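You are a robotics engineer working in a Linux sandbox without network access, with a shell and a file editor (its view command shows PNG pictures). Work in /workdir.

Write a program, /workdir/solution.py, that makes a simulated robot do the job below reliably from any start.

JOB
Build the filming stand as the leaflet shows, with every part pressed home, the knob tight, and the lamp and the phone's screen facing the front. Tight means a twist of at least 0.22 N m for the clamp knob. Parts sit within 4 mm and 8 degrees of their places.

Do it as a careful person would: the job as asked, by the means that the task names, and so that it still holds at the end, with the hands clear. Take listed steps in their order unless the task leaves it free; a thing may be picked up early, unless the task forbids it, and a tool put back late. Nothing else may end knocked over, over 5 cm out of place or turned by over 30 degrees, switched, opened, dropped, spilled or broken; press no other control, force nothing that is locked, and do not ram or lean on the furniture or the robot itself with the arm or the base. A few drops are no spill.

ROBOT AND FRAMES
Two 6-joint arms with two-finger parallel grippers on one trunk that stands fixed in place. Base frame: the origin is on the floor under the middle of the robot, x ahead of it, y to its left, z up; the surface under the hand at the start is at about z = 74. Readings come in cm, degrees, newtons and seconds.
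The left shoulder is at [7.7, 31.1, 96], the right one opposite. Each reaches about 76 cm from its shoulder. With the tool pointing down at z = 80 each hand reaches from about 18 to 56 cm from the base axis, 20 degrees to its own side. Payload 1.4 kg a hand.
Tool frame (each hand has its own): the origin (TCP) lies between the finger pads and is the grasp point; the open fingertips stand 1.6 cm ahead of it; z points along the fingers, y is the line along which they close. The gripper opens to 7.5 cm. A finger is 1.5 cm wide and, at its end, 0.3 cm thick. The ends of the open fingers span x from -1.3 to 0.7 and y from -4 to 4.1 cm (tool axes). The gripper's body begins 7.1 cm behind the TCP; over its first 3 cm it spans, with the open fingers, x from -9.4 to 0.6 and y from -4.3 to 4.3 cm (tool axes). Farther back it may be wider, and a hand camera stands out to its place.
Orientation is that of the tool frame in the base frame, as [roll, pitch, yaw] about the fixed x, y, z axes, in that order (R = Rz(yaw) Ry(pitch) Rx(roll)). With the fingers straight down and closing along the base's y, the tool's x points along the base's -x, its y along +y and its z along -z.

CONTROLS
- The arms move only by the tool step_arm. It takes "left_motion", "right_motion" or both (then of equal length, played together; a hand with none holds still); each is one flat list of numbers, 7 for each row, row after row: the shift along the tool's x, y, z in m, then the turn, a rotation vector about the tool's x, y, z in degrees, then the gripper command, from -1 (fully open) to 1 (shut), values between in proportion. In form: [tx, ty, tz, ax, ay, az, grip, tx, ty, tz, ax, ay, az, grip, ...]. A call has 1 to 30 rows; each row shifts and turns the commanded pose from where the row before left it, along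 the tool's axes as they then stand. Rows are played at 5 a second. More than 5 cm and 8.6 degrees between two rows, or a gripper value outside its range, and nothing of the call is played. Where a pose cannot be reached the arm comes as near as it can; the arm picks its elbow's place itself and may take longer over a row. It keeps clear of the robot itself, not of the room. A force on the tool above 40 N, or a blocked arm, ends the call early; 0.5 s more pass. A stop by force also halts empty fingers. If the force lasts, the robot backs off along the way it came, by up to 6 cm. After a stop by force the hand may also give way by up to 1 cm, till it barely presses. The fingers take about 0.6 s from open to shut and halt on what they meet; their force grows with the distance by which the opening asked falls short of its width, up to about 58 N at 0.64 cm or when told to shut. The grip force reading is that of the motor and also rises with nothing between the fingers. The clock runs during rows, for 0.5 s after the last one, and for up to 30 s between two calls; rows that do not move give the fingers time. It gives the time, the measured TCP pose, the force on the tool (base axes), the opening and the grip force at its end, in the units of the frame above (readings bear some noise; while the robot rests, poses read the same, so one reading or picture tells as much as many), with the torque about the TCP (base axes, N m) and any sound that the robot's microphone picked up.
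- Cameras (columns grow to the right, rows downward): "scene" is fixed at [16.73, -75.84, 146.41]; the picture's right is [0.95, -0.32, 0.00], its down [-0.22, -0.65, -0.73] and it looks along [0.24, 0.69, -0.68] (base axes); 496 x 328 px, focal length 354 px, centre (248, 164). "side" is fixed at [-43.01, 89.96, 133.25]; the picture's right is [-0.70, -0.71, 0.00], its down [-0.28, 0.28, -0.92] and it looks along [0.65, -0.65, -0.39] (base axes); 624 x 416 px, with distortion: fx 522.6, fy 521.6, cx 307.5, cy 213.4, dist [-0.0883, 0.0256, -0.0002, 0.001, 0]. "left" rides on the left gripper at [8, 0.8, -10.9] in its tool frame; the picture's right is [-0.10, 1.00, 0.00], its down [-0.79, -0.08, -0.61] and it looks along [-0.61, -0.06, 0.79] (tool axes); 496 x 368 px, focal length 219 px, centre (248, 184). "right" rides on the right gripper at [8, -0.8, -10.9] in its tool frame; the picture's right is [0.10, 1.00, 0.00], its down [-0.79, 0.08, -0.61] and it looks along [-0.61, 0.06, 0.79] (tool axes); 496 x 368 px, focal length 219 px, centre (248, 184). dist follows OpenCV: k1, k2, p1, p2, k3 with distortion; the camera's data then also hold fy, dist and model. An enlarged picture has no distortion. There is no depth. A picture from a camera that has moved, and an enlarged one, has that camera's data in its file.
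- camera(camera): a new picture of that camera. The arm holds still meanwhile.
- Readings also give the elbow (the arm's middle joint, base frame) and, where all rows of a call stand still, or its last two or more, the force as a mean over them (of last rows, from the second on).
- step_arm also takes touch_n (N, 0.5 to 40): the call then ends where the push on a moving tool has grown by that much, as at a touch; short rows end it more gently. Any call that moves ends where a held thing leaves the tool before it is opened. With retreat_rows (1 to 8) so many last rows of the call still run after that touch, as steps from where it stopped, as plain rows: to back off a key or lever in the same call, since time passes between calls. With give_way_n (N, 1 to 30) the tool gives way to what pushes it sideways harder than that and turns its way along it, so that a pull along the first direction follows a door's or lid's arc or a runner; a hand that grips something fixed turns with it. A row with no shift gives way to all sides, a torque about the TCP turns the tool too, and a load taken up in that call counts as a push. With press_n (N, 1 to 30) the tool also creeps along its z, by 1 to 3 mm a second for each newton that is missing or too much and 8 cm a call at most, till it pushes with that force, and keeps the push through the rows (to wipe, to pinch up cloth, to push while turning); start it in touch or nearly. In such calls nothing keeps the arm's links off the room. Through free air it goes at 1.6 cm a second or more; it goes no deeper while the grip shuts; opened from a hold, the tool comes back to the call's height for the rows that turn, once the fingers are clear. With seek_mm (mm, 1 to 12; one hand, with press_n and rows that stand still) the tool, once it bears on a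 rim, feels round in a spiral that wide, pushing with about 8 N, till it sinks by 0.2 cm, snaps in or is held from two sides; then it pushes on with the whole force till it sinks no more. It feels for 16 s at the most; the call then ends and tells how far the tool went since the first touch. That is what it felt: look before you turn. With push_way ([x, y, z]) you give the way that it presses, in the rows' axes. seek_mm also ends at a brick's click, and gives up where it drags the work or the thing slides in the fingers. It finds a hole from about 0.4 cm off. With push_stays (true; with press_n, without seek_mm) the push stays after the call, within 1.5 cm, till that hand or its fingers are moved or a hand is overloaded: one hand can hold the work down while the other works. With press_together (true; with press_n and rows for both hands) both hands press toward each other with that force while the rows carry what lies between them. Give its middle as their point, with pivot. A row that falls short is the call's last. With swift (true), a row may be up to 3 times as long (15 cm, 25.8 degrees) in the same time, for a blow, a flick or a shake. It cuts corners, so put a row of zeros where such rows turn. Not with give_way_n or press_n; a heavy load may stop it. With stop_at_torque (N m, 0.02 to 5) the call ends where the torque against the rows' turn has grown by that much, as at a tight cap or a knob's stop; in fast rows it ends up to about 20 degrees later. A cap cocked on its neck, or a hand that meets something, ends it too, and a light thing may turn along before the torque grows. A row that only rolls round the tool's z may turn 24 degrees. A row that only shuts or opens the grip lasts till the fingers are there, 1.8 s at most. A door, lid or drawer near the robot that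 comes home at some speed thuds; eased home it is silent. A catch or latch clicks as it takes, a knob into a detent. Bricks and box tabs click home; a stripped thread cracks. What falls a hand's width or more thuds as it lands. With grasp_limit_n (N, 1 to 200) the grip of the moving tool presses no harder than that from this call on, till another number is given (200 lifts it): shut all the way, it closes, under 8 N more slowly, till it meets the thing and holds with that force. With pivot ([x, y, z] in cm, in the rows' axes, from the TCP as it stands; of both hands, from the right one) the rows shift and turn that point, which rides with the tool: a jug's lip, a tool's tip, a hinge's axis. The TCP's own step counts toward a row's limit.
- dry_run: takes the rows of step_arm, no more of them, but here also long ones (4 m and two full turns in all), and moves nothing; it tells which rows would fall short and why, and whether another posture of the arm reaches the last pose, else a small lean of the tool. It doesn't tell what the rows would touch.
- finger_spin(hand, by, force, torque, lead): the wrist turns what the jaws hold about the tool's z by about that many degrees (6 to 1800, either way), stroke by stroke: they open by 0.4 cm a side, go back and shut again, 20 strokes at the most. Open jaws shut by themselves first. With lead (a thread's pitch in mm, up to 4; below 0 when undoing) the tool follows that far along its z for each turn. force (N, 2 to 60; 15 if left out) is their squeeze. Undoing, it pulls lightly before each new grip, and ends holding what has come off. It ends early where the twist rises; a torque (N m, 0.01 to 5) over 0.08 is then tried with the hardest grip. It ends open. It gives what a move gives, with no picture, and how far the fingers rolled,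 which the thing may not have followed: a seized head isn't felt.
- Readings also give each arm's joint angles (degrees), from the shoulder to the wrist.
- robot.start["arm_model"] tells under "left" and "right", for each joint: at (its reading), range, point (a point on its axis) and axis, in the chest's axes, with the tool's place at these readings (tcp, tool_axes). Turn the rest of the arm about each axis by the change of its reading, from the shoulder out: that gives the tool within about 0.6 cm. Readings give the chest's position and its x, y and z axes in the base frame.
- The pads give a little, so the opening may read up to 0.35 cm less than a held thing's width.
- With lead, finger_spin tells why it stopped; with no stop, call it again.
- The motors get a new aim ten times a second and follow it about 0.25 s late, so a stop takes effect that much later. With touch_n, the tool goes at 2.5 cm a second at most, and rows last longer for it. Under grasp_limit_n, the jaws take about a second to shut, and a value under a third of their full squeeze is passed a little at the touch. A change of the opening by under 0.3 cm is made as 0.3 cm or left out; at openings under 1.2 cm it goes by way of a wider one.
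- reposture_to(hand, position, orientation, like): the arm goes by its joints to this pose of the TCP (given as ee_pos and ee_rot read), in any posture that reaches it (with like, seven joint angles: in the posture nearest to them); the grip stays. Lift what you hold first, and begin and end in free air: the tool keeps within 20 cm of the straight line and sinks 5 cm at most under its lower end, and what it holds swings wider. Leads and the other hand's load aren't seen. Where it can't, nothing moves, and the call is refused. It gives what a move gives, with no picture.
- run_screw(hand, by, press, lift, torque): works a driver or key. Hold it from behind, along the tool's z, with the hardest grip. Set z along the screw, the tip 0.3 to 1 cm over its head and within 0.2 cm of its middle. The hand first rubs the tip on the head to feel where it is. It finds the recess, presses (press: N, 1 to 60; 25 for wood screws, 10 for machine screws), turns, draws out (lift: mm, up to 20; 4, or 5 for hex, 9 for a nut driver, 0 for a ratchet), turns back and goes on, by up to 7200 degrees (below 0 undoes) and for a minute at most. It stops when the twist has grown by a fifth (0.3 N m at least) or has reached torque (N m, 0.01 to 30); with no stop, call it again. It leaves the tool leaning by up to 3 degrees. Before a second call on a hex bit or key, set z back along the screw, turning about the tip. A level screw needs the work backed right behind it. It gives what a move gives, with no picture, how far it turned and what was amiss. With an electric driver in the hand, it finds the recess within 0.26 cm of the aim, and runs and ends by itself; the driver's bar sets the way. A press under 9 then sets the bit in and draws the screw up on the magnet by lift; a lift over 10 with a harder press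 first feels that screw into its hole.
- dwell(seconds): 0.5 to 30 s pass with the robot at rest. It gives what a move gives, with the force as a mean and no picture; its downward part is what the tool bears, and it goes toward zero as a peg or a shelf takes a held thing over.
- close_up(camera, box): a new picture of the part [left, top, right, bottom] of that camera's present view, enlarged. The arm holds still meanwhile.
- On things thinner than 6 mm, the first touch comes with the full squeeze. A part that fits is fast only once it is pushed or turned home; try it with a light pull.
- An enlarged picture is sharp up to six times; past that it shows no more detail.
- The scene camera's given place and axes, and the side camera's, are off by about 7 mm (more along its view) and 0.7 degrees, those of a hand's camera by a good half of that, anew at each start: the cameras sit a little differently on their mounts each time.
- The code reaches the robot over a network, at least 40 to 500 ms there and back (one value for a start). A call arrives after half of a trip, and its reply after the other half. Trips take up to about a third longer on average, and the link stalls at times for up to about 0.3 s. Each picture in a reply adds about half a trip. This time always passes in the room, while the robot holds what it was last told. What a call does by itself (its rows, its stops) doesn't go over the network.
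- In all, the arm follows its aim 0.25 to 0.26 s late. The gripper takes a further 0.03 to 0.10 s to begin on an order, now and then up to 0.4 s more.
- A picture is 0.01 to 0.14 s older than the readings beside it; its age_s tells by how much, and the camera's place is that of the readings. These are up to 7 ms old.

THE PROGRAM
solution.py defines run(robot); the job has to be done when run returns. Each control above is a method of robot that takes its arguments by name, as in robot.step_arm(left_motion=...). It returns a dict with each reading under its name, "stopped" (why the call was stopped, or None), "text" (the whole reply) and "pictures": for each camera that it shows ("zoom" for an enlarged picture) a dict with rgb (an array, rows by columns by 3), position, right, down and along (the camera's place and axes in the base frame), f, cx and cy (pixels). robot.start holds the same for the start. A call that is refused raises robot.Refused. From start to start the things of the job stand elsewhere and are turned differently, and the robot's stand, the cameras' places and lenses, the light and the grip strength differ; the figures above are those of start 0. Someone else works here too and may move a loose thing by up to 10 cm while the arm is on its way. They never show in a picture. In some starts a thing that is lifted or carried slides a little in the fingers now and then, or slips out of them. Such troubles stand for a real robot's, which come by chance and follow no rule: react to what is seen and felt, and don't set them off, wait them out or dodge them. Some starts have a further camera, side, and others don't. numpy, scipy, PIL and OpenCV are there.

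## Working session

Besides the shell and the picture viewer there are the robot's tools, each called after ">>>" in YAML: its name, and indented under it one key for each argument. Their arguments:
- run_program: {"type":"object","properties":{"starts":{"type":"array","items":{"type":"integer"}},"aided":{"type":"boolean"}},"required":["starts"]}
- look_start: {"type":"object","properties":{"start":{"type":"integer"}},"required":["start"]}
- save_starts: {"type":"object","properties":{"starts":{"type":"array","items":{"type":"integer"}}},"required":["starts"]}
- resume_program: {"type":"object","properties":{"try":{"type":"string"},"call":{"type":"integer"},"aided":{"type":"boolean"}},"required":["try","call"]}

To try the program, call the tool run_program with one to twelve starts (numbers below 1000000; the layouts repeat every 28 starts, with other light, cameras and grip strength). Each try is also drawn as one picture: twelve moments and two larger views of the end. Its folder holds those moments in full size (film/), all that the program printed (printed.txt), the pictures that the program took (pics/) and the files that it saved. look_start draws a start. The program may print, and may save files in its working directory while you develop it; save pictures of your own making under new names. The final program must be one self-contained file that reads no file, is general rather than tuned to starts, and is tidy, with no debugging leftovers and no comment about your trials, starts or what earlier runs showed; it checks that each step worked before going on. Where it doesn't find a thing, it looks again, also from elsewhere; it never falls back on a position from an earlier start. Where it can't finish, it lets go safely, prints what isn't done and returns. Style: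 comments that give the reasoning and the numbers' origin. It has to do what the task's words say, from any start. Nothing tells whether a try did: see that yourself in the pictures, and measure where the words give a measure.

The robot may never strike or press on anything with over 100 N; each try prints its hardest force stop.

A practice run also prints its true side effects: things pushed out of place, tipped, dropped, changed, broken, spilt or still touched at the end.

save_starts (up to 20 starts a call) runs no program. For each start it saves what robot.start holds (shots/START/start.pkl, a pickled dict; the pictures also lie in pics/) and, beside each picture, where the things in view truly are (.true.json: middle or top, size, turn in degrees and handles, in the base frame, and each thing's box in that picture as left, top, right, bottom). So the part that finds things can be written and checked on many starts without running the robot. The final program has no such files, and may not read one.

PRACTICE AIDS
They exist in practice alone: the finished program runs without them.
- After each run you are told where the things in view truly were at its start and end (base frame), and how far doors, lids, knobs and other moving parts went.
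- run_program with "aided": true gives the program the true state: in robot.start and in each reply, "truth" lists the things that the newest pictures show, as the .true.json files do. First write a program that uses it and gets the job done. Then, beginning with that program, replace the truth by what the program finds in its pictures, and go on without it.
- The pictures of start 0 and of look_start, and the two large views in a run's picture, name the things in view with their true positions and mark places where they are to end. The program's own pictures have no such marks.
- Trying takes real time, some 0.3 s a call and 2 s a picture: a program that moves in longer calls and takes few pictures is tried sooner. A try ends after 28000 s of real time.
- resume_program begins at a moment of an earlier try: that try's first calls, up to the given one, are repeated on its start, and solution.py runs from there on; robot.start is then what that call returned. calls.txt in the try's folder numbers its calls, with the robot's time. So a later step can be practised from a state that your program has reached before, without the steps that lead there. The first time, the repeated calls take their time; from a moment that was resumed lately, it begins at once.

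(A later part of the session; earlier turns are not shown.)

View /workdir/v/a.png

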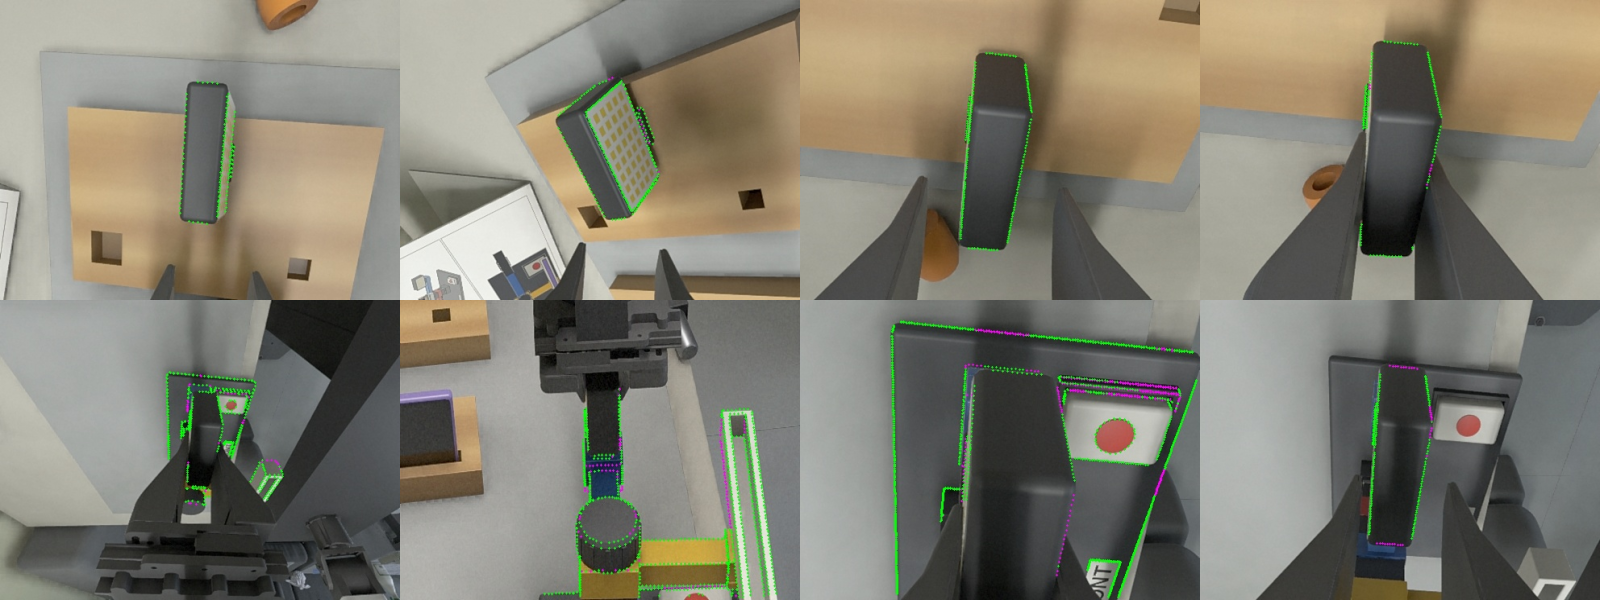

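```bash
cd /workdir && ls && ls -d runs/* 2>/dev/null | tail -12; wc -l src/*.py
```

```text
dev
l2
l3
lg
log.txt
pics
py
resume.txt
runs
s2
s4
shots
sj
solution.py
src
start0
v
runs/057_start205
runs/057_start206
runs/057_start207
runs/057_start208
runs/057_start209
runs/058_start208
runs/059_start210
runs/059_start211
runs/059_start212
runs/059_start213
runs/059_start214
runs/059_start215
   262 src/a_geom.py
   201 src/b_vision.py
    88 src/c_kinematics.py
   188 src/d_parts.py
   122 src/e_belief.py
   213 src/f_arm.py
   290 src/g_bench.py
   521 src/h_plan.py
   425 src/i_search.py
   222 src/j_scout.py
   606 src/k_job.py
  3138 total
```

```bash
cd /workdir && cat src/i_search.py
```

```text
from h_plan import *

# --------------------------------------------------------------------------------------
# Finding things wherever and however they lie. Poses are guessed by laying a model edge on
# an edge in a picture, judged by edges and colours in all views, and the best are fitted.
# --------------------------------------------------------------------------------------
# Hue and its half-width, least and most saturation, least and most brightness, with the bench top as
# grey of brightness 1. The ranges hold nine tenths of what each colour shows in light, shade and glare.
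COLOURS = {"black": (0, 180, 0, 0.3, 0, 0.68), "dark": (0, 180, 0, 0.15, 0.15, 0.83), "mat": (0, 180, 0, 0.12, 0.7, 1.2),
           "metal": (0, 180, 0, 0.3, 0.5, 9), "light": (0, 180, 0, 0.28, 0.35, 9), "white": (0, 180, 0, 0.14, 1.15, 9),
           "red": (2, 7, 0.3, 1, 0.25, 9), "orange": (24, 4, 0.62, 1, 0.3, 9), "yellow": (40, 4, 0.5, 1, 0.35, 9),
           "blue": (221, 12, 0.3, 1, 0.25, 9), "purple": (290, 45, 0.18, 1, 0.2, 9), "wood": (30, 5, 0.3, 0.58, 0.35, 9),
           "hole": (0, 180, 0.2, 1, 0, 0.9), "led": (0, 180, 0, 0.55, 1.0, 9), "phone": (0, 180, 0, 1, 0, 1.1),
           "bench": (0, 180, 0, 0.3, 0.65, 1.6)}
SUPPORTS = (WORK_BOARD, PHONE_BLOCK, PHONE_IN_BLOCK, PARTS_BLOCK, BASE)  # flat things that others may lie on
# The holes in which parts stand: 2.2 cm deep for the column, 1.4 for a peg, 1.7 for the phone.
PEG_HOLES = [(PHONE_BLOCK, shift(1.8, 0, 0.8) @ turn(Z, 90)), (PARTS_BLOCK, shift(3, 0, 0.8)), (PARTS_BLOCK, shift(-3, -6, 0.8))]
PHONE_SLOT, SLOT_PLAY = shift(-2, 0, 0.45) @ turn(Z, 90), spread(0.04, 0.1, 0.02, 0.1, 1, 0.3)
HOLES = {COLUMN: [(PARTS_BLOCK, shift(-3, 7))], PHONE: [(PHONE_BLOCK, PHONE_SLOT)],
         CRADLE: PEG_HOLES, LAMP: PEG_HOLES, MICROPHONE: PEG_HOLES}
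# Things whose front and back have one outline: the colour of the back, and points on it.
BACKS = {PHONE: ("purple", [(x, 0.45, z) for x in range(-6, 7, 2) for z in (3.5, 5, 6)]),
         LAMP: ("black", [(x, 1.0, z) for x in range(-2, 3) for z in (3.2, 4.3, 5.4)])}
DIRECTIONS = np.array([(math.sqrt(1 - z * z) * math.cos(2.4 * k), math.sqrt(1 - z * z) * math.sin(2.4 * k), z)
                       for k, z in enumerate(np.linspace(-0.992, 0.992, 128))])


def introduce(bench, kind, T, cov):
    """A newly known thing. The phone comes with its block, in whose slot it stands."""
    thing = Thing(kind, bench.room, T, cov)
    bench.things += [thing, Thing(PHONE, thing, PHONE_SLOT, SLOT_PLAY)] if kind is PHONE_BLOCK else [thing]
    return thing


def likeness(hsv, ranges):
    """1 within a colour's ranges, falling to 0 outside."""
    hue, half, least_s, most_s, least_v, most_v = np.moveaxis(np.asarray(ranges, np.float32), -1, 0)
    off = np.abs((hsv[..., 0] * np.float32(1.5) - hue + 180) % 360 - 180)
    s, v = hsv[..., 1] / np.float32(250), hsv[..., 2] / np.float32(80)
    excess = np.max([(off - half) / 5, (least_s - s) / 0.1, (s - most_s) / 0.1, (least_v - v) / 0.2, (v - most_v) / 0.2], 0)
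    return np.clip(1 - excess, 0, 1)


class Looks:
    """For each direction from which a kind is seen: some points on its edges, on its faces and just outside it."""

    def __init__(self, kind):
        shape, rows = kind.shape, []
        points, normals, colours = surface(shape.solids, shape.reach / 7)
        inner = np.minimum(cKDTree(shape.point).query(points)[0] / 0.25, 1) ** 2
        ranges = np.array([COLOURS[colour] for colour in colours])
        for direction in DIRECTIONS:
            eye = shape.middle + 9000 * direction
            edge, along, out, _ = shape.outline(eye, 1 + len(shape.point) // 400)
            halo = edge + 0.9 * out
            halo = halo[~shape.hides(halo - 50 * direction, eye) & out.any(1)]
            i = np.linspace(0, len(edge) - 1, 56).astype(int)
            area = (0.01 + inner) * np.maximum(normals @ direction, 0) * ~shape.hides(points + 0.02 * normals, eye)
            j = np.searchsorted(np.cumsum(area), (np.arange(24) + 0.5) / 24 * area.sum())
            rows.append((edge[i], along[i], np.r_[points[j], halo[np.linspace(0, len(halo) - 1, 16).astype(int)]],
                         np.r_[ranges[j], [COLOURS["bench"]] * 16]))
        self.edges, self.along, self.faces, self.ranges = (np.array(column, np.float32) for column in zip(*rows))
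        self.keys = [c for c in sorted(set(colours)) if np.mean(colours == c) > 0.15 and c != "phone"]


looks = functools.lru_cache(None)(Looks)


class Clues:
    """A view's edges and colours, and the part of it that the robot and the known things account for."""

    def __init__(self, view, bench):
        self.view = view
        image = view.smooth(0.8)
        gx, gy = (cv2.Sobel(image, cv2.CV_32F, *order, scale=0.25) for order in ((1, 0), (0, 1)))
        size = np.hypot(gx, gy)
        gx, gy = (np.take_along_axis(g, size.argmax(2)[..., None], 2)[..., 0] for g in (gx, gy))
        floor = 2.5 * np.percentile(size.max(2), 35) + 0.04 * image.mean(2)
        edges = cv2.Canny(np.int16(100 * gx / floor), np.int16(100 * gy / floor), 60, 110, L2gradient=True) > 0
        # The direction of an edge is averaged over some pixels, as twice its angle.
        doubled = cv2.GaussianBlur(np.dstack([gx * gx - gy * gy, 2 * gx * gy]), (0, 0), 1.5)
        angle = (np.arctan2(doubled[..., 1], doubled[..., 0]) / 2 + math.pi / 2) % math.pi
        self.pixels, self.angles = np.argwhere(edges)[:, ::-1], angle[edges]
        # nearness[k]: pixels to the next edge that runs within 17 degrees of k eighths of a half turn.
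        self.nearness = np.array([np.minimum(cv2.distanceTransform(
            np.uint8(~(edges & (np.abs((angle * 8 / math.pi - k + 4) % 8 - 4) < 0.75))), cv2.DIST_L2, 3), 255)
            for k in range(8)], np.uint8)
        self.explain(bench.standing())
        grid = np.mgrid[:view.size[0]:6, :view.size[1]:6].reshape(2, -1).T
        ground = view.ground(grid, BOARD)
        grid = grid[bench.on_table(ground) & self.bare[grid[:, 1], grid[:, 0]] & ~TRUNK.hides(ground, view.camera[:3, 3])]
        # Colours are taken against the bench top's grey. That is a little above the median, for most parts are darker.
        # A view that shows little of the bench goes by the camera's last one.
        if len(grid) > 1000 or view.name not in bench.greys:
            bench.greys[view.name] = np.percentile(image[grid[:, 1], grid[:, 0]] if len(grid) > 20 else image.reshape(-1, 3), 60, axis=0)
        self.hsv = np.uint8(np.minimum(cv2.cvtColor(image / bench.greys[view.name], cv2.COLOR_RGB2HSV) * (1 / 1.5, 250, 80), 255))

    def explain(self, things):
        view = self.view
        view.camera = view.eye.T
        known, filled = np.zeros((2, *view.size[::-1]), np.uint8)

        def fill(mask, shape, T):
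            for solid in shape.solids:
                points = apply(T, solid.corners)
                if apply(inv(view.camera), points)[:, 2].min() < 1:
                    points = np.linspace(points[:, None], points, 12).reshape(-1, 3)
                    points = points[apply(inv(view.camera), points)[:, 2] > 0.5]
                if len(points):
                    cv2.fillConvexPoly(mask, cv2.convexHull(np.int32(view.project(points).round())), 1)

        for shape, T in view.covers:
            fill(known, shape, view.camera @ T)
        for centre, radius in view.balls:
            depth = apply(inv(view.camera), centre)[2]
            if depth > radius:
                cv2.circle(known, np.int32(view.project(centre)).tolist(), int(view.f * radius / depth), 1, -1)
        for thing in things:
            if thing.kind is not WORK_BOARD:
                fill(filled if thing.kind in SUPPORTS else known, thing.kind.body, thing.T)
            if thing.kind in SUPPORTS:
                points, along, _, _ = thing.kind.shape.outline(apply(inv(thing.T), view.camera[:3, 3]), 2)
                ends = apply(thing.T, points[:, None] + along[:, None] * thing.kind.shape.step * np.array([[-1], [1]]))
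                cv2.polylines(known, np.int32(view.project(ends).round()), False, 1)
        self.open = cv2.dilate(known, np.ones((5, 5), np.uint8)) == 0
        self.open[[0, -1]] = self.open[:, [0, -1]] = False
        self.bare = self.open & (filled == 0)

    def at(self, pixels):
        pixels = np.clip(np.rint(pixels), 0, self.view.size - 1).astype(int)
        return pixels[..., 1], pixels[..., 0]

    def judge(self, kind, poses, tolerance):
        """For each pose: the matched and the open share of its edges, of its faces and of its surroundings."""
        view, look = self.view, looks(kind)
        T = (inv(view.camera) @ poses).astype(np.float32)
        middle = apply(T, kind.shape.middle[None])[:, 0]
        seen = np.argmin(np.einsum("nij,ni->nj", T[:, :3, :3], middle) @ DIRECTIONS.T, 1)
        points, along, faces = apply(T, look.edges[seen]), look.along[seen] @ np.swapaxes(T[:, :3, :3], 1, 2), apply(T, look.faces[seen])
        depth = np.maximum(points[..., 2:], 1)
        flat = points[..., :2] / depth
        run = along[..., :2] - flat * along[..., 2:]
        at = self.at(flat * view.f + view.centre)
        off = self.nearness[(np.rint(np.arctan2(run[..., 1], run[..., 0]) * (8 / math.pi)).astype(int) % 8, *at)]
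        edges, edges_open = np.exp(-0.5 * (off / (1 + tolerance * view.f / depth[..., 0])) ** 2), self.open[at]
        at = self.at(faces[..., :2] / np.maximum(faces[..., 2:], 1) * view.f + view.centre)
        colours = likeness(self.hsv[at], look.ranges[seen])
        terms = (edges, edges_open), (colours[:, :24], self.open[at][:, :24]), (colours[:, 24:], self.bare[at][:, 24:])
        return np.array([[(value * counts).mean(1), counts.mean(1)] for value, counts in terms])

    def guess(self, kind, bench, level):
        """Poses in which one of the kind's level edges lies on an open edge beside one of its colours."""
        view, look = self.view, looks(kind)
        if kind is LEAFLET:
            # It is full of edges; but it stands behind the board and faces the robot.
            return np.array([bench.board.T @ shift(x, y) @ turn(Z, yaw) @ kind.rests[0]
                             for x, y, yaw in RANDOM.uniform((-25, 24, -15), (25, 44, 15), (2500, 3))])
        seeds = np.flatnonzero(self.open[self.at(self.pixels)] & bench.on_table(view.ground(self.pixels, BOARD + 1)))
        across = np.c_[-np.sin(self.angles[seeds]), np.cos(self.angles[seeds])]
        beside = self.hsv[self.at(self.pixels[seeds] + np.multiply.outer((-3, 3), across))]
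        seeds = seeds[np.max([likeness(beside, COLOURS[key]) for key in look.keys], (0, 1), initial=0) > 0.7]
        if len(seeds) < 15:
            return np.zeros((0, 4, 4))
        seeds = RANDOM.choice(seeds, min(6 * len(seeds), 12000 if kind.shape.reach > 20 else 3500))
        pixels, angles = self.pixels[seeds], self.angles[seeds]
        # The first rest is the most common one. Now and then a small thing leans on another.
        poses = np.array(kind.rests)[RANDOM.integers(len(kind.rests), size=len(seeds)) * (RANDOM.random(len(seeds)) < 0.7)]
        leans = RANDOM.uniform(-0.6, 0.6, len(seeds)) * (RANDOM.random(len(seeds)) < 0.25) * (kind.shape.reach < 8.5)
        poses[:, :3] = rotations(leans[:, None] * np.eye(3)[RANDOM.integers(2, size=len(seeds))]) @ poses[:, :3]
        poses[:, 2, 3] -= apply(poses, kind.body.corners)[..., 2].min(1)
        side = RANDOM.choice(np.flatnonzero(DIRECTIONS[:, 2] > 0.5), len(seeds))
        seen = np.argmax(np.einsum("nij,ni->nj", poses[:, :3, :3], DIRECTIONS[side]) @ DIRECTIONS.T, 1)
        along = look.along[seen] @ np.swapaxes(poses[:, :3, :3], 1, 2)
        rows, which = np.arange(len(seeds)), (RANDOM.random(along.shape[:2]) * (np.abs(along[..., 2]) < 0.3)).argmax(1)
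        point, along = apply(poses, look.edges[seen, which][:, None])[:, 0], along[rows, which]
        height = level(view.ground(pixels, BOARD + point[:, 2])) + point[:, 2]
        spot = view.ground(pixels, height)
        run = view.ground(pixels + np.c_[np.cos(angles), np.sin(angles)], height) - spot
        yaw = np.arctan2(run[:, 1], run[:, 0]) - np.arctan2(along[:, 1], along[:, 0]) + math.pi * RANDOM.integers(2, size=len(seeds))
        motion = np.tile(np.eye(4), (len(seeds), 1, 1))
        motion[:, :3, :3] = rotations(np.outer(yaw, Z))
        motion[:, :3, 3] = spot - apply(motion, point[:, None])[:, 0]
        return motion @ poses


class Search:
    """A search for things in some views. askew: by how many degrees their camera may still be out."""

    def __init__(self, bench, views, tumbled=False, askew=0.0):
        self.bench, self.tumbled, self.askew, self.clues = bench, tumbled, askew, [Clues(view, bench) for view in views]
        self._map_heights()

    def _map_heights(self):
        """Heights of what a thing may lie on, on a grid of 0.25 cm; each is shrunk by one cell."""
        self.heights = np.full((480, 720), TABLE, np.float32)
        solids = [apply(t.T, solid.corners) for t in self.bench.standing() if t.kind is not LEAFLET for solid in t.kind.body.solids]
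        for corners in sorted(solids, key=lambda corners: corners[:, 2].max()):
            # Nothing lies on what is as narrow and tall as the stand or the phone.
            if corners[:, 2].max() < BOARD + 4:
                cv2.fillConvexPoly(self.heights, cv2.convexHull(np.int32(4 * corners[:, [1, 0]] + (360.5, 0.5))), corners[:, 2].max())
        self.heights = cv2.erode(self.heights, np.ones((3, 3), np.uint8))

    def level(self, points):
        cells = np.clip(np.rint(4 * points[..., :2] + (0, 360)), 0, (479, 719)).astype(int)
        return self.heights[cells[..., 0], cells[..., 1]]

    def dropped(self, kind, poses):
        probes = apply(poses, kind.probes[:120])
        poses = poses.copy()
        poses[:, 2, 3] += (self.level(probes) - probes[..., 2]).max(1)
        return poses

    def odds(self, kind, poses):
        """Unless it has fallen, a thing needs more evidence for lying otherwise than steadily or standing in a hole."""
        return np.where((np.abs(poses[:, 2, 2] - kind.rests[0][2, 2]) < 0.5) | (poses[:, 2, 2] > 0.9) | self.tumbled, 1, 0.7)

    def matches(self, kind, poses, tolerance, clues=None):
        """For each pose: how well its edges match, and how well its colours do. What no view shows matches poorly."""
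        sums = np.tile(np.array([[[0.06], [0.3]], [[0.06], [0.3]], [[0.06], [0.1]]]), len(poses))
        middles = apply(poses, kind.shape.middle[None])[:, 0]
        for clue in clues or self.clues:
            view = clue.view
            margin = kind.shape.reach * view.f / np.linalg.norm(middles - view.camera[:3, 3], axis=1)
            near = np.flatnonzero(view.holds(view.project(middles), -0.7 * margin[:, None]))
            if len(near):
                sums[..., near] += clue.judge(kind, poses[near], tolerance)
        edges, colours, halo = sums[:, 0] / sums[:, 1]
        return edges, (0.2 + 0.8 * colours) * (0.3 + 0.7 * halo)

    def judge(self, kind, poses, tolerance, clues=None):
        return np.prod(self.matches(kind, poses, tolerance, clues), 0) * self.odds(kind, poses)

    def unlike(self, kind, poses, scores, count):
        """The best few poses that differ from each other."""
        order, chosen = np.argsort(-scores), []
        marks = kind.shape.middle + 0.6 * np.diag(kind.shape.high - kind.shape.middle)
        places = apply(poses[order], marks)
        while len(order) and len(chosen) < count:
            chosen.append(order[0])
            twins = apply(poses[order[0]] @ kind.symmetries, marks)
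            far = np.linalg.norm(places[:, None] - twins, axis=-1).max(2).min(1) > 0.4 + 0.15 * kind.shape.reach
            order, places = order[far], places[far]
        return poses[chosen]

    def flattened(self, kind, T):
        """A pose laid flat in the nearest of the kind's ways to rest, and the angle that this takes."""
        ups = (np.array(kind.rests)[:, None] @ kind.symmetries)[..., 2, :3].reshape(-1, 3) @ T[:3, :3].T
        flat = about(apply(T, kind.shape.middle), swing(ups[ups[:, 2].argmax()], Z)) @ T
        return self.dropped(kind, flat[None])[0], apart(T, flat)[1]

    def refine(self, kind, poses, lean):
        """Let each pose creep toward a better match, leaning too if it may."""
        reach, middle = kind.shape.reach, kind.shape.middle
        for scale in (1.0, 0.8, 0.6, 0.4, 0.25):
            step = scale * (0.25 + 0.04 * reach)
            trials = np.repeat(poses, 40, 0)
            noise = RANDOM.normal(size=(len(trials), 5)) * (RANDOM.random((len(trials), 5)) < 0.6)
            noise[::40] = 0
            centres = apply(trials, middle[None])[:, 0] + step * noise[:, :3] * (1, 1, 0)
            trials[:, :3, :3] = rotations(noise[:, [3, 4, 2]] * (0.15 * scale * lean, 0.15 * scale * lean, step / reach)) @ trials[:, :3, :3]
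            trials[:, :3, 3] = centres - trials[:, :3, :3] @ middle
            trials = self.dropped(kind, trials)
            scores = self.judge(kind, trials, 0.6 * step).reshape(-1, 40)
            poses = trials.reshape(-1, 40, 4, 4)[np.arange(len(poses)), scores.argmax(1)]
        return poses, scores.max(1)

    def showing(self, kind, T, share=0.25):
        """The views that hold a good part of a thing at a pose, the sharpest first."""
        views = [(clue.view, clue.view.share(kind, T)) for clue in self.clues]
        views.sort(key=lambda pair: -pair[1] ** 2 * pair[0].f / norm(pair[0].camera[:3, 3] - T[:3, 3]))
        return [view for view, part in views if part > share]

    def best(self, kind, *hints):
        """The likeliest pose of one more thing of this kind, as a fit with a score; hints are tried as well."""
        self._map_heights()
        kind = PHONE_IN_BLOCK if kind is PHONE_BLOCK else kind
        tolerance, guesses = 0.15 + 0.03 * kind.shape.reach, []
        for clue in self.clues:
            clue.explain(self.bench.standing())
            # The phone can only stand in its slot, unless it has fallen.
            poses = clue.guess(kind, self.bench, self.level) if kind is not PHONE or self.tumbled else ()
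            if len(poses):
                guesses += list(poses[np.argsort(-self.judge(kind, poses, tolerance, [clue]))[:150]])
        poses = [block.T @ hole @ turn(Z, angle) for holder, hole in HOLES.get(kind, []) for block in self.bench.all(holder)
                 for angle in range(0, 90 if kind is PHONE else 360 // kind.turns, 90)]
        if poses:
            poses = list(self.unlike(kind, np.array(poses), self.judge(kind, np.array(poses), tolerance), 2))
        results = [self.weigh(kind, T, 1) for T in poses + list(hints)]
        if guesses:
            guesses, leans = self.dropped(kind, np.array(guesses)), kind not in SUPPORTS and kind is not LEAFLET
            guesses = self.unlike(kind, guesses, self.judge(kind, guesses, tolerance), 12)
            for lean in range(1 + leans):
                leaders = self.unlike(kind, *self.refine(kind, guesses, lean), 2)
                # A thing turned end for end or on its back has much the same outline, so these are tried too.
                flips = [about(kind.shape.middle, turn(axis, 180)) for axis in (X, Y, Z)]
                flips = [T for T in leaders[0] @ np.array(flips)
                         if kind is not LEAFLET and max(rest[2, :3] @ T[2, :3] for rest in kind.rests) > 0.8]
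                for T in self.unlike(kind, *self.refine(kind, np.array([*leaders, *flips]), lean), 3):
                    results.append(self.weigh(kind, T, 4 if lean else 0.7))
                    # Leaning takes more evidence where nothing known props the thing up.
                    flat, angle = self.flattened(kind, results[-1].T)
                    laid = self.dropped(kind, results[-1].T[None])[0]
                    if lean and apply(laid, kind.shape.middle)[2] > apply(flat, kind.shape.middle)[2] - 0.05:
                        results[-1].score *= 0.72
        best = max(results, key=lambda result: result.score, default=Fit(None, None, None, 0, 0))
        # It is clear how the thing lies unless another way to lie at that place fits nearly as well.
        rivals = [r.score for r in results if norm(np.ptp(apply(np.array([r.T, best.T]), kind.shape.middle[None]), axis=0)) < 3
                  and min(apart(r.T, best.T @ S)[1] for S in kind.symmetries) > 25]
        best.clear = best.score > 1.25 * max(rivals, default=0) and (kind not in BACKS or self.facing(kind, best.T) > 0.08)
        return best

    def weigh(self, kind, T, lean):
        """Fit a pose, which may lean by some degrees, and score it. Each view may be 1 mm out, so each has its own say."""
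        views, items, hiders = self.showing(kind, T, 0.1)[:5], [(kind.shape, np.eye(4))], self.bench.hiders()
        if kind in BACKS and self.facing(kind, T) < 0:
            T = T @ turn(Z, 180)
        play = 0.2 + 0.02 * kind.shape.reach
        cov = spread(play, play, play, lean + self.askew, lean + self.askew, 3)
        # To a camera that is askew, a thing on the table is nearer or further than it seems.
        sight = math.radians(self.askew) * (T[:3, 3] - self.clues[0].view.camera[:3, 3])
        cov[:3, :3] += np.outer(sight, sight)
        result = fit(views, items, T, cov, hiders)
        singles = [fit([view], items, result.T, spread(0.1, 0.1, 0.1, 0.4, 0.4, 0.4), hiders, rounds=2) for view in views]
        support = sum(f.support * f.count for f in singles) / (10 + sum(f.count for f in singles))
        result.witness = max(zip(views, singles), key=lambda pair: pair[1].support * min(pair[1].count, 120), default=[None])[0]
        # Colour has already picked the candidates; between them, edges tell best.
        (edges,), (look,) = self.matches(kind, result.T[None], 0.1)
        result.score = support * edges ** 2 * math.sqrt(look) * self.odds(kind, result.T[None])[0]
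        return result

    def facing(self, kind, T):
        """Above 0 if the views show the back's colour on the back rather than on the front."""
        colour, back = BACKS[kind]
        evidence, hiders = 0.0, self.bench.hiders(*self.bench.all(kind))
        for clue, side in itertools.product(self.clues, (1, -1)):
            points = apply(T, np.array(back) * (1, side, 1))
            squarely = max(0, side * T[:3, 1] @ unit(clue.view.camera[:3, 3] - points.mean(0)) - 0.15)
            alike = likeness(clue.hsv[clue.at(clue.view.project(points))], COLOURS[colour])
            evidence += side * squarely * np.mean((alike - 0.45) * clue.view.unhidden(points, hiders))
        return evidence

    def admit(self, views):
        """Take in more views, and let the known things in them correct their cameras."""
        for view in views:
            view.camera = view.eye.T
            self.clues.append(Clues(view, self.bench))
            self.check(view)

    def check(self, view):
        for thing in sorted(self.bench.standing(), key=lambda t: -t.shape.reach):
            if thing.kind is WORK_BOARD or thing.sure and view.share(thing.kind, thing.T) > 0.25:
                self.bench.observe(view, thing, least=0.45)

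    def collect(self, kinds, least):
        """Seek things of these kinds; returns the kinds that were not found.

        The large ones come first, for parts lie on them, and the leaflet has pictures of parts. Then
        the best fit is always believed first, so that no weak one covers another thing.
        """
        missing = []
        for large in (True, False):
            wanted, fits = [kind for kind in kinds if (kind in SUPPORTS or kind is LEAFLET) == large], {}
            while wanted:
                for kind in wanted:
                    fits[kind] = fits.get(kind) or self.best(kind)
                kind = max(wanted, key=lambda k: fits[k].score)
                if fits[kind].score < least:
                    break
                wanted.remove(kind)
                thing = self.adopt(kind, fits.pop(kind))
                fits = {k: f for k, f in fits.items()
                        if not f.score or thing.kind.body.distance(apply(inv(thing.T) @ f.T, k.probes)).min() > 0.3}
            missing += wanted
        return missing

    def settled(self, kind, T):
        """A fitted pose laid on what is under it, flat if it nearly is, and how far that may be out."""
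        laid, angle = self.flattened(kind, T)
        flat = kind in SUPPORTS or angle < 3.5
        if not flat:
            laid = self.dropped(kind, T[None])[0]
        if kind in SUPPORTS:
            return laid, spread(2, 2, 0.03, 0.1, 0.1, 3)
        # What would have to be lifted far for that stands in a hole.
        if laid[2, 3] > T[2, 3] + 0.9:
            return T, spread(2, 2, 0.3, 5, 5, 5)
        return laid, spread(2, 2, 0.1, 2, 2, 5) if flat else spread(2, 2, 0.1 + 0.03 * kind.shape.reach, 5, 5, 5)

    def adopt(self, kind, result, thing=None):
        """Believe a fit: tie the thing to the camera that bears it out best, then let the other views check it."""
        bench, views = self.bench, self.showing(kind, result.T)
        T, cov = self.settled(kind, result.T)
        if thing is None:
            thing = introduce(bench, kind, T, cov)
        thing.reset(bench.room, T, cov)
        thing.sure = result.clear and result.score > (0.28 if kind in SUPPORTS else 0.38)
        if result.witness:
            H = thing.jacobian(T[:3, 3]) - result.witness.eye.jacobian(T[:3, 3])
            bench.belief.update(H, inv(result.cov), inv(result.cov) @ between(T, result.T), spread(0.06, 0.06, 0.1, 0.5, 0.5, 0.4))
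        for view in views[:5]:
            if view is not result.witness:
                bench.observe(view, thing)
        return thing


def find_board(clue):
    """The board's edges are faint, but all round them its grey is bluer and darker than the table's beige."""
    view, along = clue.view, (np.arange(14) + 0.5) / 7 - 1
    rims = [[(42 * a, s * (17.5 + out), 0) for a in along] for out in (-1.2, 1.2) for s in (1, -1)]
    ends = [[(s * (42 + out), 17.5 * a, 0) for a in along] for out in (-1.2, 1.2) for s in (1, -1)]
    pairs = np.concatenate([np.reshape(rims, (2, -1, 3)), np.reshape(ends, (2, -1, 3))], 1)
    # A plan of the table in cells of 0.5 cm, from x = -20 and y = -90.
    pixels = view.project(np.dstack([*np.mgrid[-20:110:0.5, -90:90:0.5], np.full((260, 360), BOARD - 0.3)]))
    plan = np.log(view.sample(pixels, 1.0) + 5)
    blue, light = plan[..., 2] - plan[..., 0], np.where(clue.open[clue.at(pixels)], plan[..., 1], np.nan)
    x, y = (np.ravel(cells)[:, None] for cells in np.mgrid[90:180, 110:250])
    best = 0.0, None
    for yaw in np.arange(-110, -69.9, 1.25):
        inside, outside = ((x + dx, y + dy) for dx, dy, _ in np.rint(2 * apply(turn(Z, yaw), pairs)).astype(int).transpose(0, 2, 1))
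        bluer, darker = blue[inside] - blue[outside], light[outside] - light[inside]
        score = ((bluer > 0.05) & (bluer < 0.3) & (darker > 0.03) & (darker < 0.45)).mean(1)
        near = score > score.max() - 0.03
        if score.max() > best[0]:
            best = score.max(), shift(np.median(x[near]) / 2 - 20, np.median(y[near]) / 2 - 90, TABLE) @ turn(Z, yaw)
    return best
```

```bash
cd /workdir && cat src/j_scout.py
```

```text
from i_search import *

# --------------------------------------------------------------------------------------
# Where to look: over the whole table at first, then closely at each thing before it is taken.
# --------------------------------------------------------------------------------------
LANDMARKS = [PARTS_BLOCK, PHONE_BLOCK, BASE, LONG_ARM, MEDIUM_ARM, SHORT_ARM]
SMALL_PARTS = [KNOB, SLEEVE, SLEEVE, SLEEVE, WINDSCREEN, REMOTE, LAMP, CRADLE, COLUMN, MICROPHONE]
BULKY = (PARTS_BLOCK, PHONE_BLOCK, PHONE)
CREEP = spread(0.8, 0.8, 0, 0, 0, 1.5)  # how far the board may be dragged along
FAINT = 0.12  # true fits score 0.2 to 0.6, chance ones seldom over 0.15
# Points in the board's frame at which the hands' cameras are aimed; each sees some 15 cm round its point.
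STATIONS = [(-35, 11), (-33, -11), (-11, -11), (-11, 11), (11, 11), (11, -11), (33, -11), (35, 11)]


def patch_of_table(T, wide, deep):
    return apply(T, [(x * wide / 2, y * deep / 2, z) for x in (-1, 1) for y in (-1, 1) for z in (0, 3)])


class Scout:
    def __init__(self, bench):
        self.bench = bench

    def scene_tiles(self):
        """Enlarged pictures of the board and the table round it, from the fixed camera."""
        return [self.bench.picture("scene", patch_of_table(self.bench.board.T @ shift(x, y), 36, 25))
                for x in (-36, 0, 36) for y in (-11, 14)]

    def hand_views(self, points, avoid=(), margin=16):
        bench, views = self.bench, []
        for point in points:
            try:
                arm = bench.go_look(point, 38, avoid)
                views.append(bench.keep(bench.picture(arm.side, point[None], margin)))
            except Trouble as trouble:
                print(f"Leaving out a view: {trouble}.")
        return views

    def stations(self, further=1.0):
        return apply(self.bench.board.T, [(further * x, further * y, 0) for x, y in STATIONS])

    def locate_board(self):
        bench = self.bench
        for name in sorted(bench.eyes.keys() - SIDES):
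            search = Search(bench, [bench.picture(name)])
            share, T = find_board(search.clues[0])
            if share > 0.3:
                result = fit([search.clues[0].view], [(WORK_BOARD.shape, np.eye(4))], T, spread(0.8, 0.8, 0.2, 0.3, 0.3, 1))
                return search.adopt(WORK_BOARD, result)
        raise Trouble("the work board is not to be seen")

    def survey(self):
        bench = self.bench
        bench.things = []
        # Until the things are known, the arms keep above the tallest, a column standing in its block.
        tallest = BOARD - TABLE + 16.1
        bench.unseen = [(Shape(box(70, 160, 0, tallest, "black"), None), shift(52, 0, TABLE))]
        for arm in bench.arms.values():
            bench.calibrate_eye(arm)
            bench.park(arm)
        board = self.locate_board()
        leaflet_zone = Shape(box(120, 20, 0, 27, "black", (0, 38)), None), board.T
        bench.unseen = [(Shape(box(120, 44, 0, tallest, "black", (0, 8)), None), board.T), leaflet_zone]
        views = self.scene_tiles()
        if bench.picture("scene").unhidden(self.stations(), []).mean() < 0.8:
            # A parked arm is in the camera's way; stretched forward, it hides another part of the board.
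            arm = bench.arms["left" if bench.eyes["scene"].T[1, 3] > 0 else "right"]
            bench.stretch(arm)
            views += self.scene_tiles()
        self.clear_up(*self.take_stock(views, self.hand_views(self.stations())))
        bench.unseen = [] if bench.all(LEAFLET) else [leaflet_zone]
        for thing in bench.things:
            if thing is not board and bench.loose(thing):
                bench.lay(thing)

    def calibrate(self, groups):
        """Correct the cameras and the arms' readings by the large things, which all lie flat on the board.

        Each group of views is searched by itself. Sightings that agree are of one thing and tie their
        cameras together; one that agrees with no other, as a wrong one would, stays by itself.
        """
        bench, sightings, marks = self.bench, [], []
        for views in groups:
            search = Search(bench, views, askew=2.5 * (views[0].name in SIDES))
            for kind in LANDMARKS:
                result = search.best(kind)
                for view in search.showing(kind, result.T)[:1] if result.score > 0.19 else ():
                    sightings.append((result, kind, view, inv(view.camera) @ result.T))
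        for result, kind, view, seen in sorted(sightings, key=lambda sighting: -sighting[0].score):
            T = view.eye.T @ seen
            # From so far, a thing's range and lean are much less sure than its place in the picture.
            floor, sight = spread(0.08, 0.08, 0.08, 1.5, 1.5, 0.6), T[:3, 3] - view.eye.T[:3, 3]
            floor[:3, :3] += (0.015 * norm(sight) / min(norm(sight), 110)) ** 2 * np.outer(sight, sight)
            flat = shift(*T[:2, 3], BOARD) @ turn(Z, heading(T[:, 0]))
            marks.append(Thing(kind, bench.room, flat, spread(5, 5, 0.05, 0.2, 0.2, 10)))
            for mark in marks:
                H, off = mark.jacobian(T[:3, 3]) - view.eye.jacobian(T[:3, 3]), between(mark.T, T)
                if mark.kind is kind and off @ inv(bench.belief.covariance(H) + result.cov + floor) @ off < 22:
                    bench.belief.update(H, inv(result.cov), inv(result.cov) @ off, floor)
                    mark.sure |= result.score > 0.3
                    break
        # A view that has shown nothing by itself may do so now that it is known what to look for, and where.
        for (view,), mark in itertools.product(groups[1:], marks):
            if mark.sure and all(view is not sighting[2] for sighting in sightings) and view.share(mark.kind, mark.T) > 0.4:
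                bench.observe(view, mark, least=0.6)

    def take_stock(self, far_views, near_views):
        """Find what these views show. Returns the search and the kinds that are missing."""
        self.calibrate([far_views] + [[view] for view in near_views])
        search = Search(self.bench, far_views + near_views)
        missing = search.collect(LANDMARKS, 0.2)
        for view in near_views:
            search.check(view)
        return search, search.collect(missing + [LEAFLET] + SMALL_PARTS, FAINT)

    def clear_up(self, search, missing):
        """Take closer views of what is in doubt, and wider ones while something is missing; then seek both anew."""
        bench, dropped = self.bench, []
        for further in (1.3, 0.6, 1.0):
            doubtful = [t for t in bench.things if not t.sure and t.kind not in (WORK_BOARD, LEAFLET, PHONE)]
            lacking = set(missing) - {LEAFLET}
            if not lacking and (further == 1.0 or not doubtful):
                break
            for point, margin in [(t.middle, t.shape.reach + 5) for t in doubtful] + [(p, 16) for p in self.stations(further) if lacking]:
                eyes = [clue.view.camera[:3, 3] for clue in search.clues if clue.view.holds(clue.view.project(point), 40)]
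                search.admit(self.hand_views([point], eyes[-2:], margin))
            dropped += [t for t in bench.things if t in doubtful or t.parent in doubtful]
            bench.things = [t for t in bench.things if t not in dropped]
            missing = search.collect(missing + [t.kind for t in doubtful], FAINT)
        # An earlier doubtful fit is better than none, if its place is still free.
        for thing in dropped:
            others = [(shape, T) for shape, T in bench.hiders() if all(shape is not kind.body for kind in SUPPORTS)]
            if thing.kind in missing and bench.gaps(thing.middle[None, None], np.zeros(1), others, False)[0] > 0.5:
                missing.remove(thing.kind)
                bench.things += [t for t in dropped if t is thing or t.parent is thing]

    def look_for(self, thing, views, doubted=()):
        """Seek a thing in some views and believe a fair fit; the doubted things are not taken as known."""
        bench, known = self.bench, self.bench.things
        bench.things = [t for t in known if t is not thing and t not in doubted and not bench.rides_on(t, thing)]
        try:
            search = Search(bench, views, thing.tumbled)
            result = search.best(thing.kind, thing.T)
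            if result.score > FAINT:
                search.adopt(thing.kind, result, thing)
                bench.lay(thing)
        finally:
            bench.things = known
        return result

    def follow_board(self):
        """The board is loose, and may have crept along with the base. Its ends show that best, with what stands on them."""
        bench, board = self.bench, self.bench.board
        for name, x in itertools.product(bench.eyes.keys() - SIDES, (-27, 27)):
            bench.observe(bench.picture(name, patch_of_table(board.T @ shift(x), 34, 39)), board, CREEP)

    def look_round(self, arm, thing):
        """See the large things near a thing from the same place, since the hand has to pass them closely."""
        bench = self.bench
        near = [t for t in bench.things if t.kind in BULKY and t is not thing and bench.loose(t) and norm(t.middle - thing.middle) < 20]
        view = bench.picture(arm.side) if near else None
        for other in near:
            bench.observe(view, other, CREEP, least=0.5)

    def confirm(self, thing):
        """Look at a thing from near, and from further sides while it is not clear how it lies."""
        bench, kind, views = self.bench, thing.kind, []
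        while len(views) < 3:
            arm = bench.go_look(thing.middle, 21 + kind.shape.reach / 2, [view.camera[:3, 3] for view in views])
            views.append(bench.keep(bench.picture(arm.side, thing.corners, 4)))
            bench.observe(views[-1], thing, NUDGE if len(views) == 1 else None, least=0.5)
            result = self.look_for(thing, views)
            if result.score > 0.25 and result.clear or result.score < FAINT and len(views) > 1:
                break
        self.look_round(arm, thing)
        return result.score > FAINT

    def seek(self, thing):
        """Find a thing that is not where it was thought to be: nearby at first, then anywhere, then from other sides."""
        bench, here, eyes = self.bench, np.r_[thing.middle[:2], BOARD], []
        for points in ([here], self.stations(), self.stations(1.3)):
            views = self.hand_views(points, eyes)
            eyes += [view.camera[:3, 3] for view in views]
            for arm in bench.arms.values():
                bench.park(arm)
            views += self.scene_tiles() if len(points) > 1 else [bench.picture("scene", patch_of_table(shift(*here), 28, 28))]
            # What has only been seen from afar may be this very thing, taken for another.
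            doubted = [t for t in bench.things if not (t.checked or t.sure) and t.kind in SMALL_PARTS and t.kind is not thing.kind]
            for others in ([], doubted)[:1 + bool(doubted)]:
                if self.look_for(thing, views, others).score > FAINT and self.confirm(thing):
                    return True
        return False

    def face_phone(self, phone):
        """The phone mirrors what is round it, so its block tells best where it is. What is left is which way it faces."""
        bench, block, views, facing = self.bench, phone.parent, [], 0.0
        self.inspect(block)
        while len(views) < 4 and abs(facing) < 0.15:
            arm = bench.go_look(phone.middle, 26, [phone.middle + Z] + [view.camera[:3, 3] for view in views])
            views.append(bench.keep(bench.picture(arm.side, np.vstack([phone.corners, block.corners]), 3)))
            bench.observe(views[-1], block)
            facing = Search(bench, views).facing(PHONE, phone.T)
        phone.reset(block, phone.local @ turn(Z, 180 * (facing < 0)), SLOT_PLAY)

    def inspect(self, thing):
        """Make sure of where and how a loose thing lies."""
        if not thing.checked and thing.parent in self.bench.all(PHONE_BLOCK):
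            self.face_phone(thing)
        elif not (thing.checked or self.confirm(thing) or self.seek(thing)):
            raise Trouble(f"the {thing.name} is nowhere to be seen")
        thing.checked, thing.tumbled = True, False

    def missing(self, kind):
        """Seek a thing that has not been seen at all."""
        bench, known, sought = self.bench, list(self.bench.things), PHONE_BLOCK if kind is PHONE else kind
        thing = introduce(bench, sought, bench.board.T @ sought.rests[0], spread(2, 2, 2, 5, 5, 5))
        try:
            thing.checked = self.seek(thing)
        finally:
            bench.things = bench.things if thing.checked else known
        if not thing.checked:
            raise Trouble(f"no {kind.name} is to be seen")
        return bench.all(kind)[-1]
```

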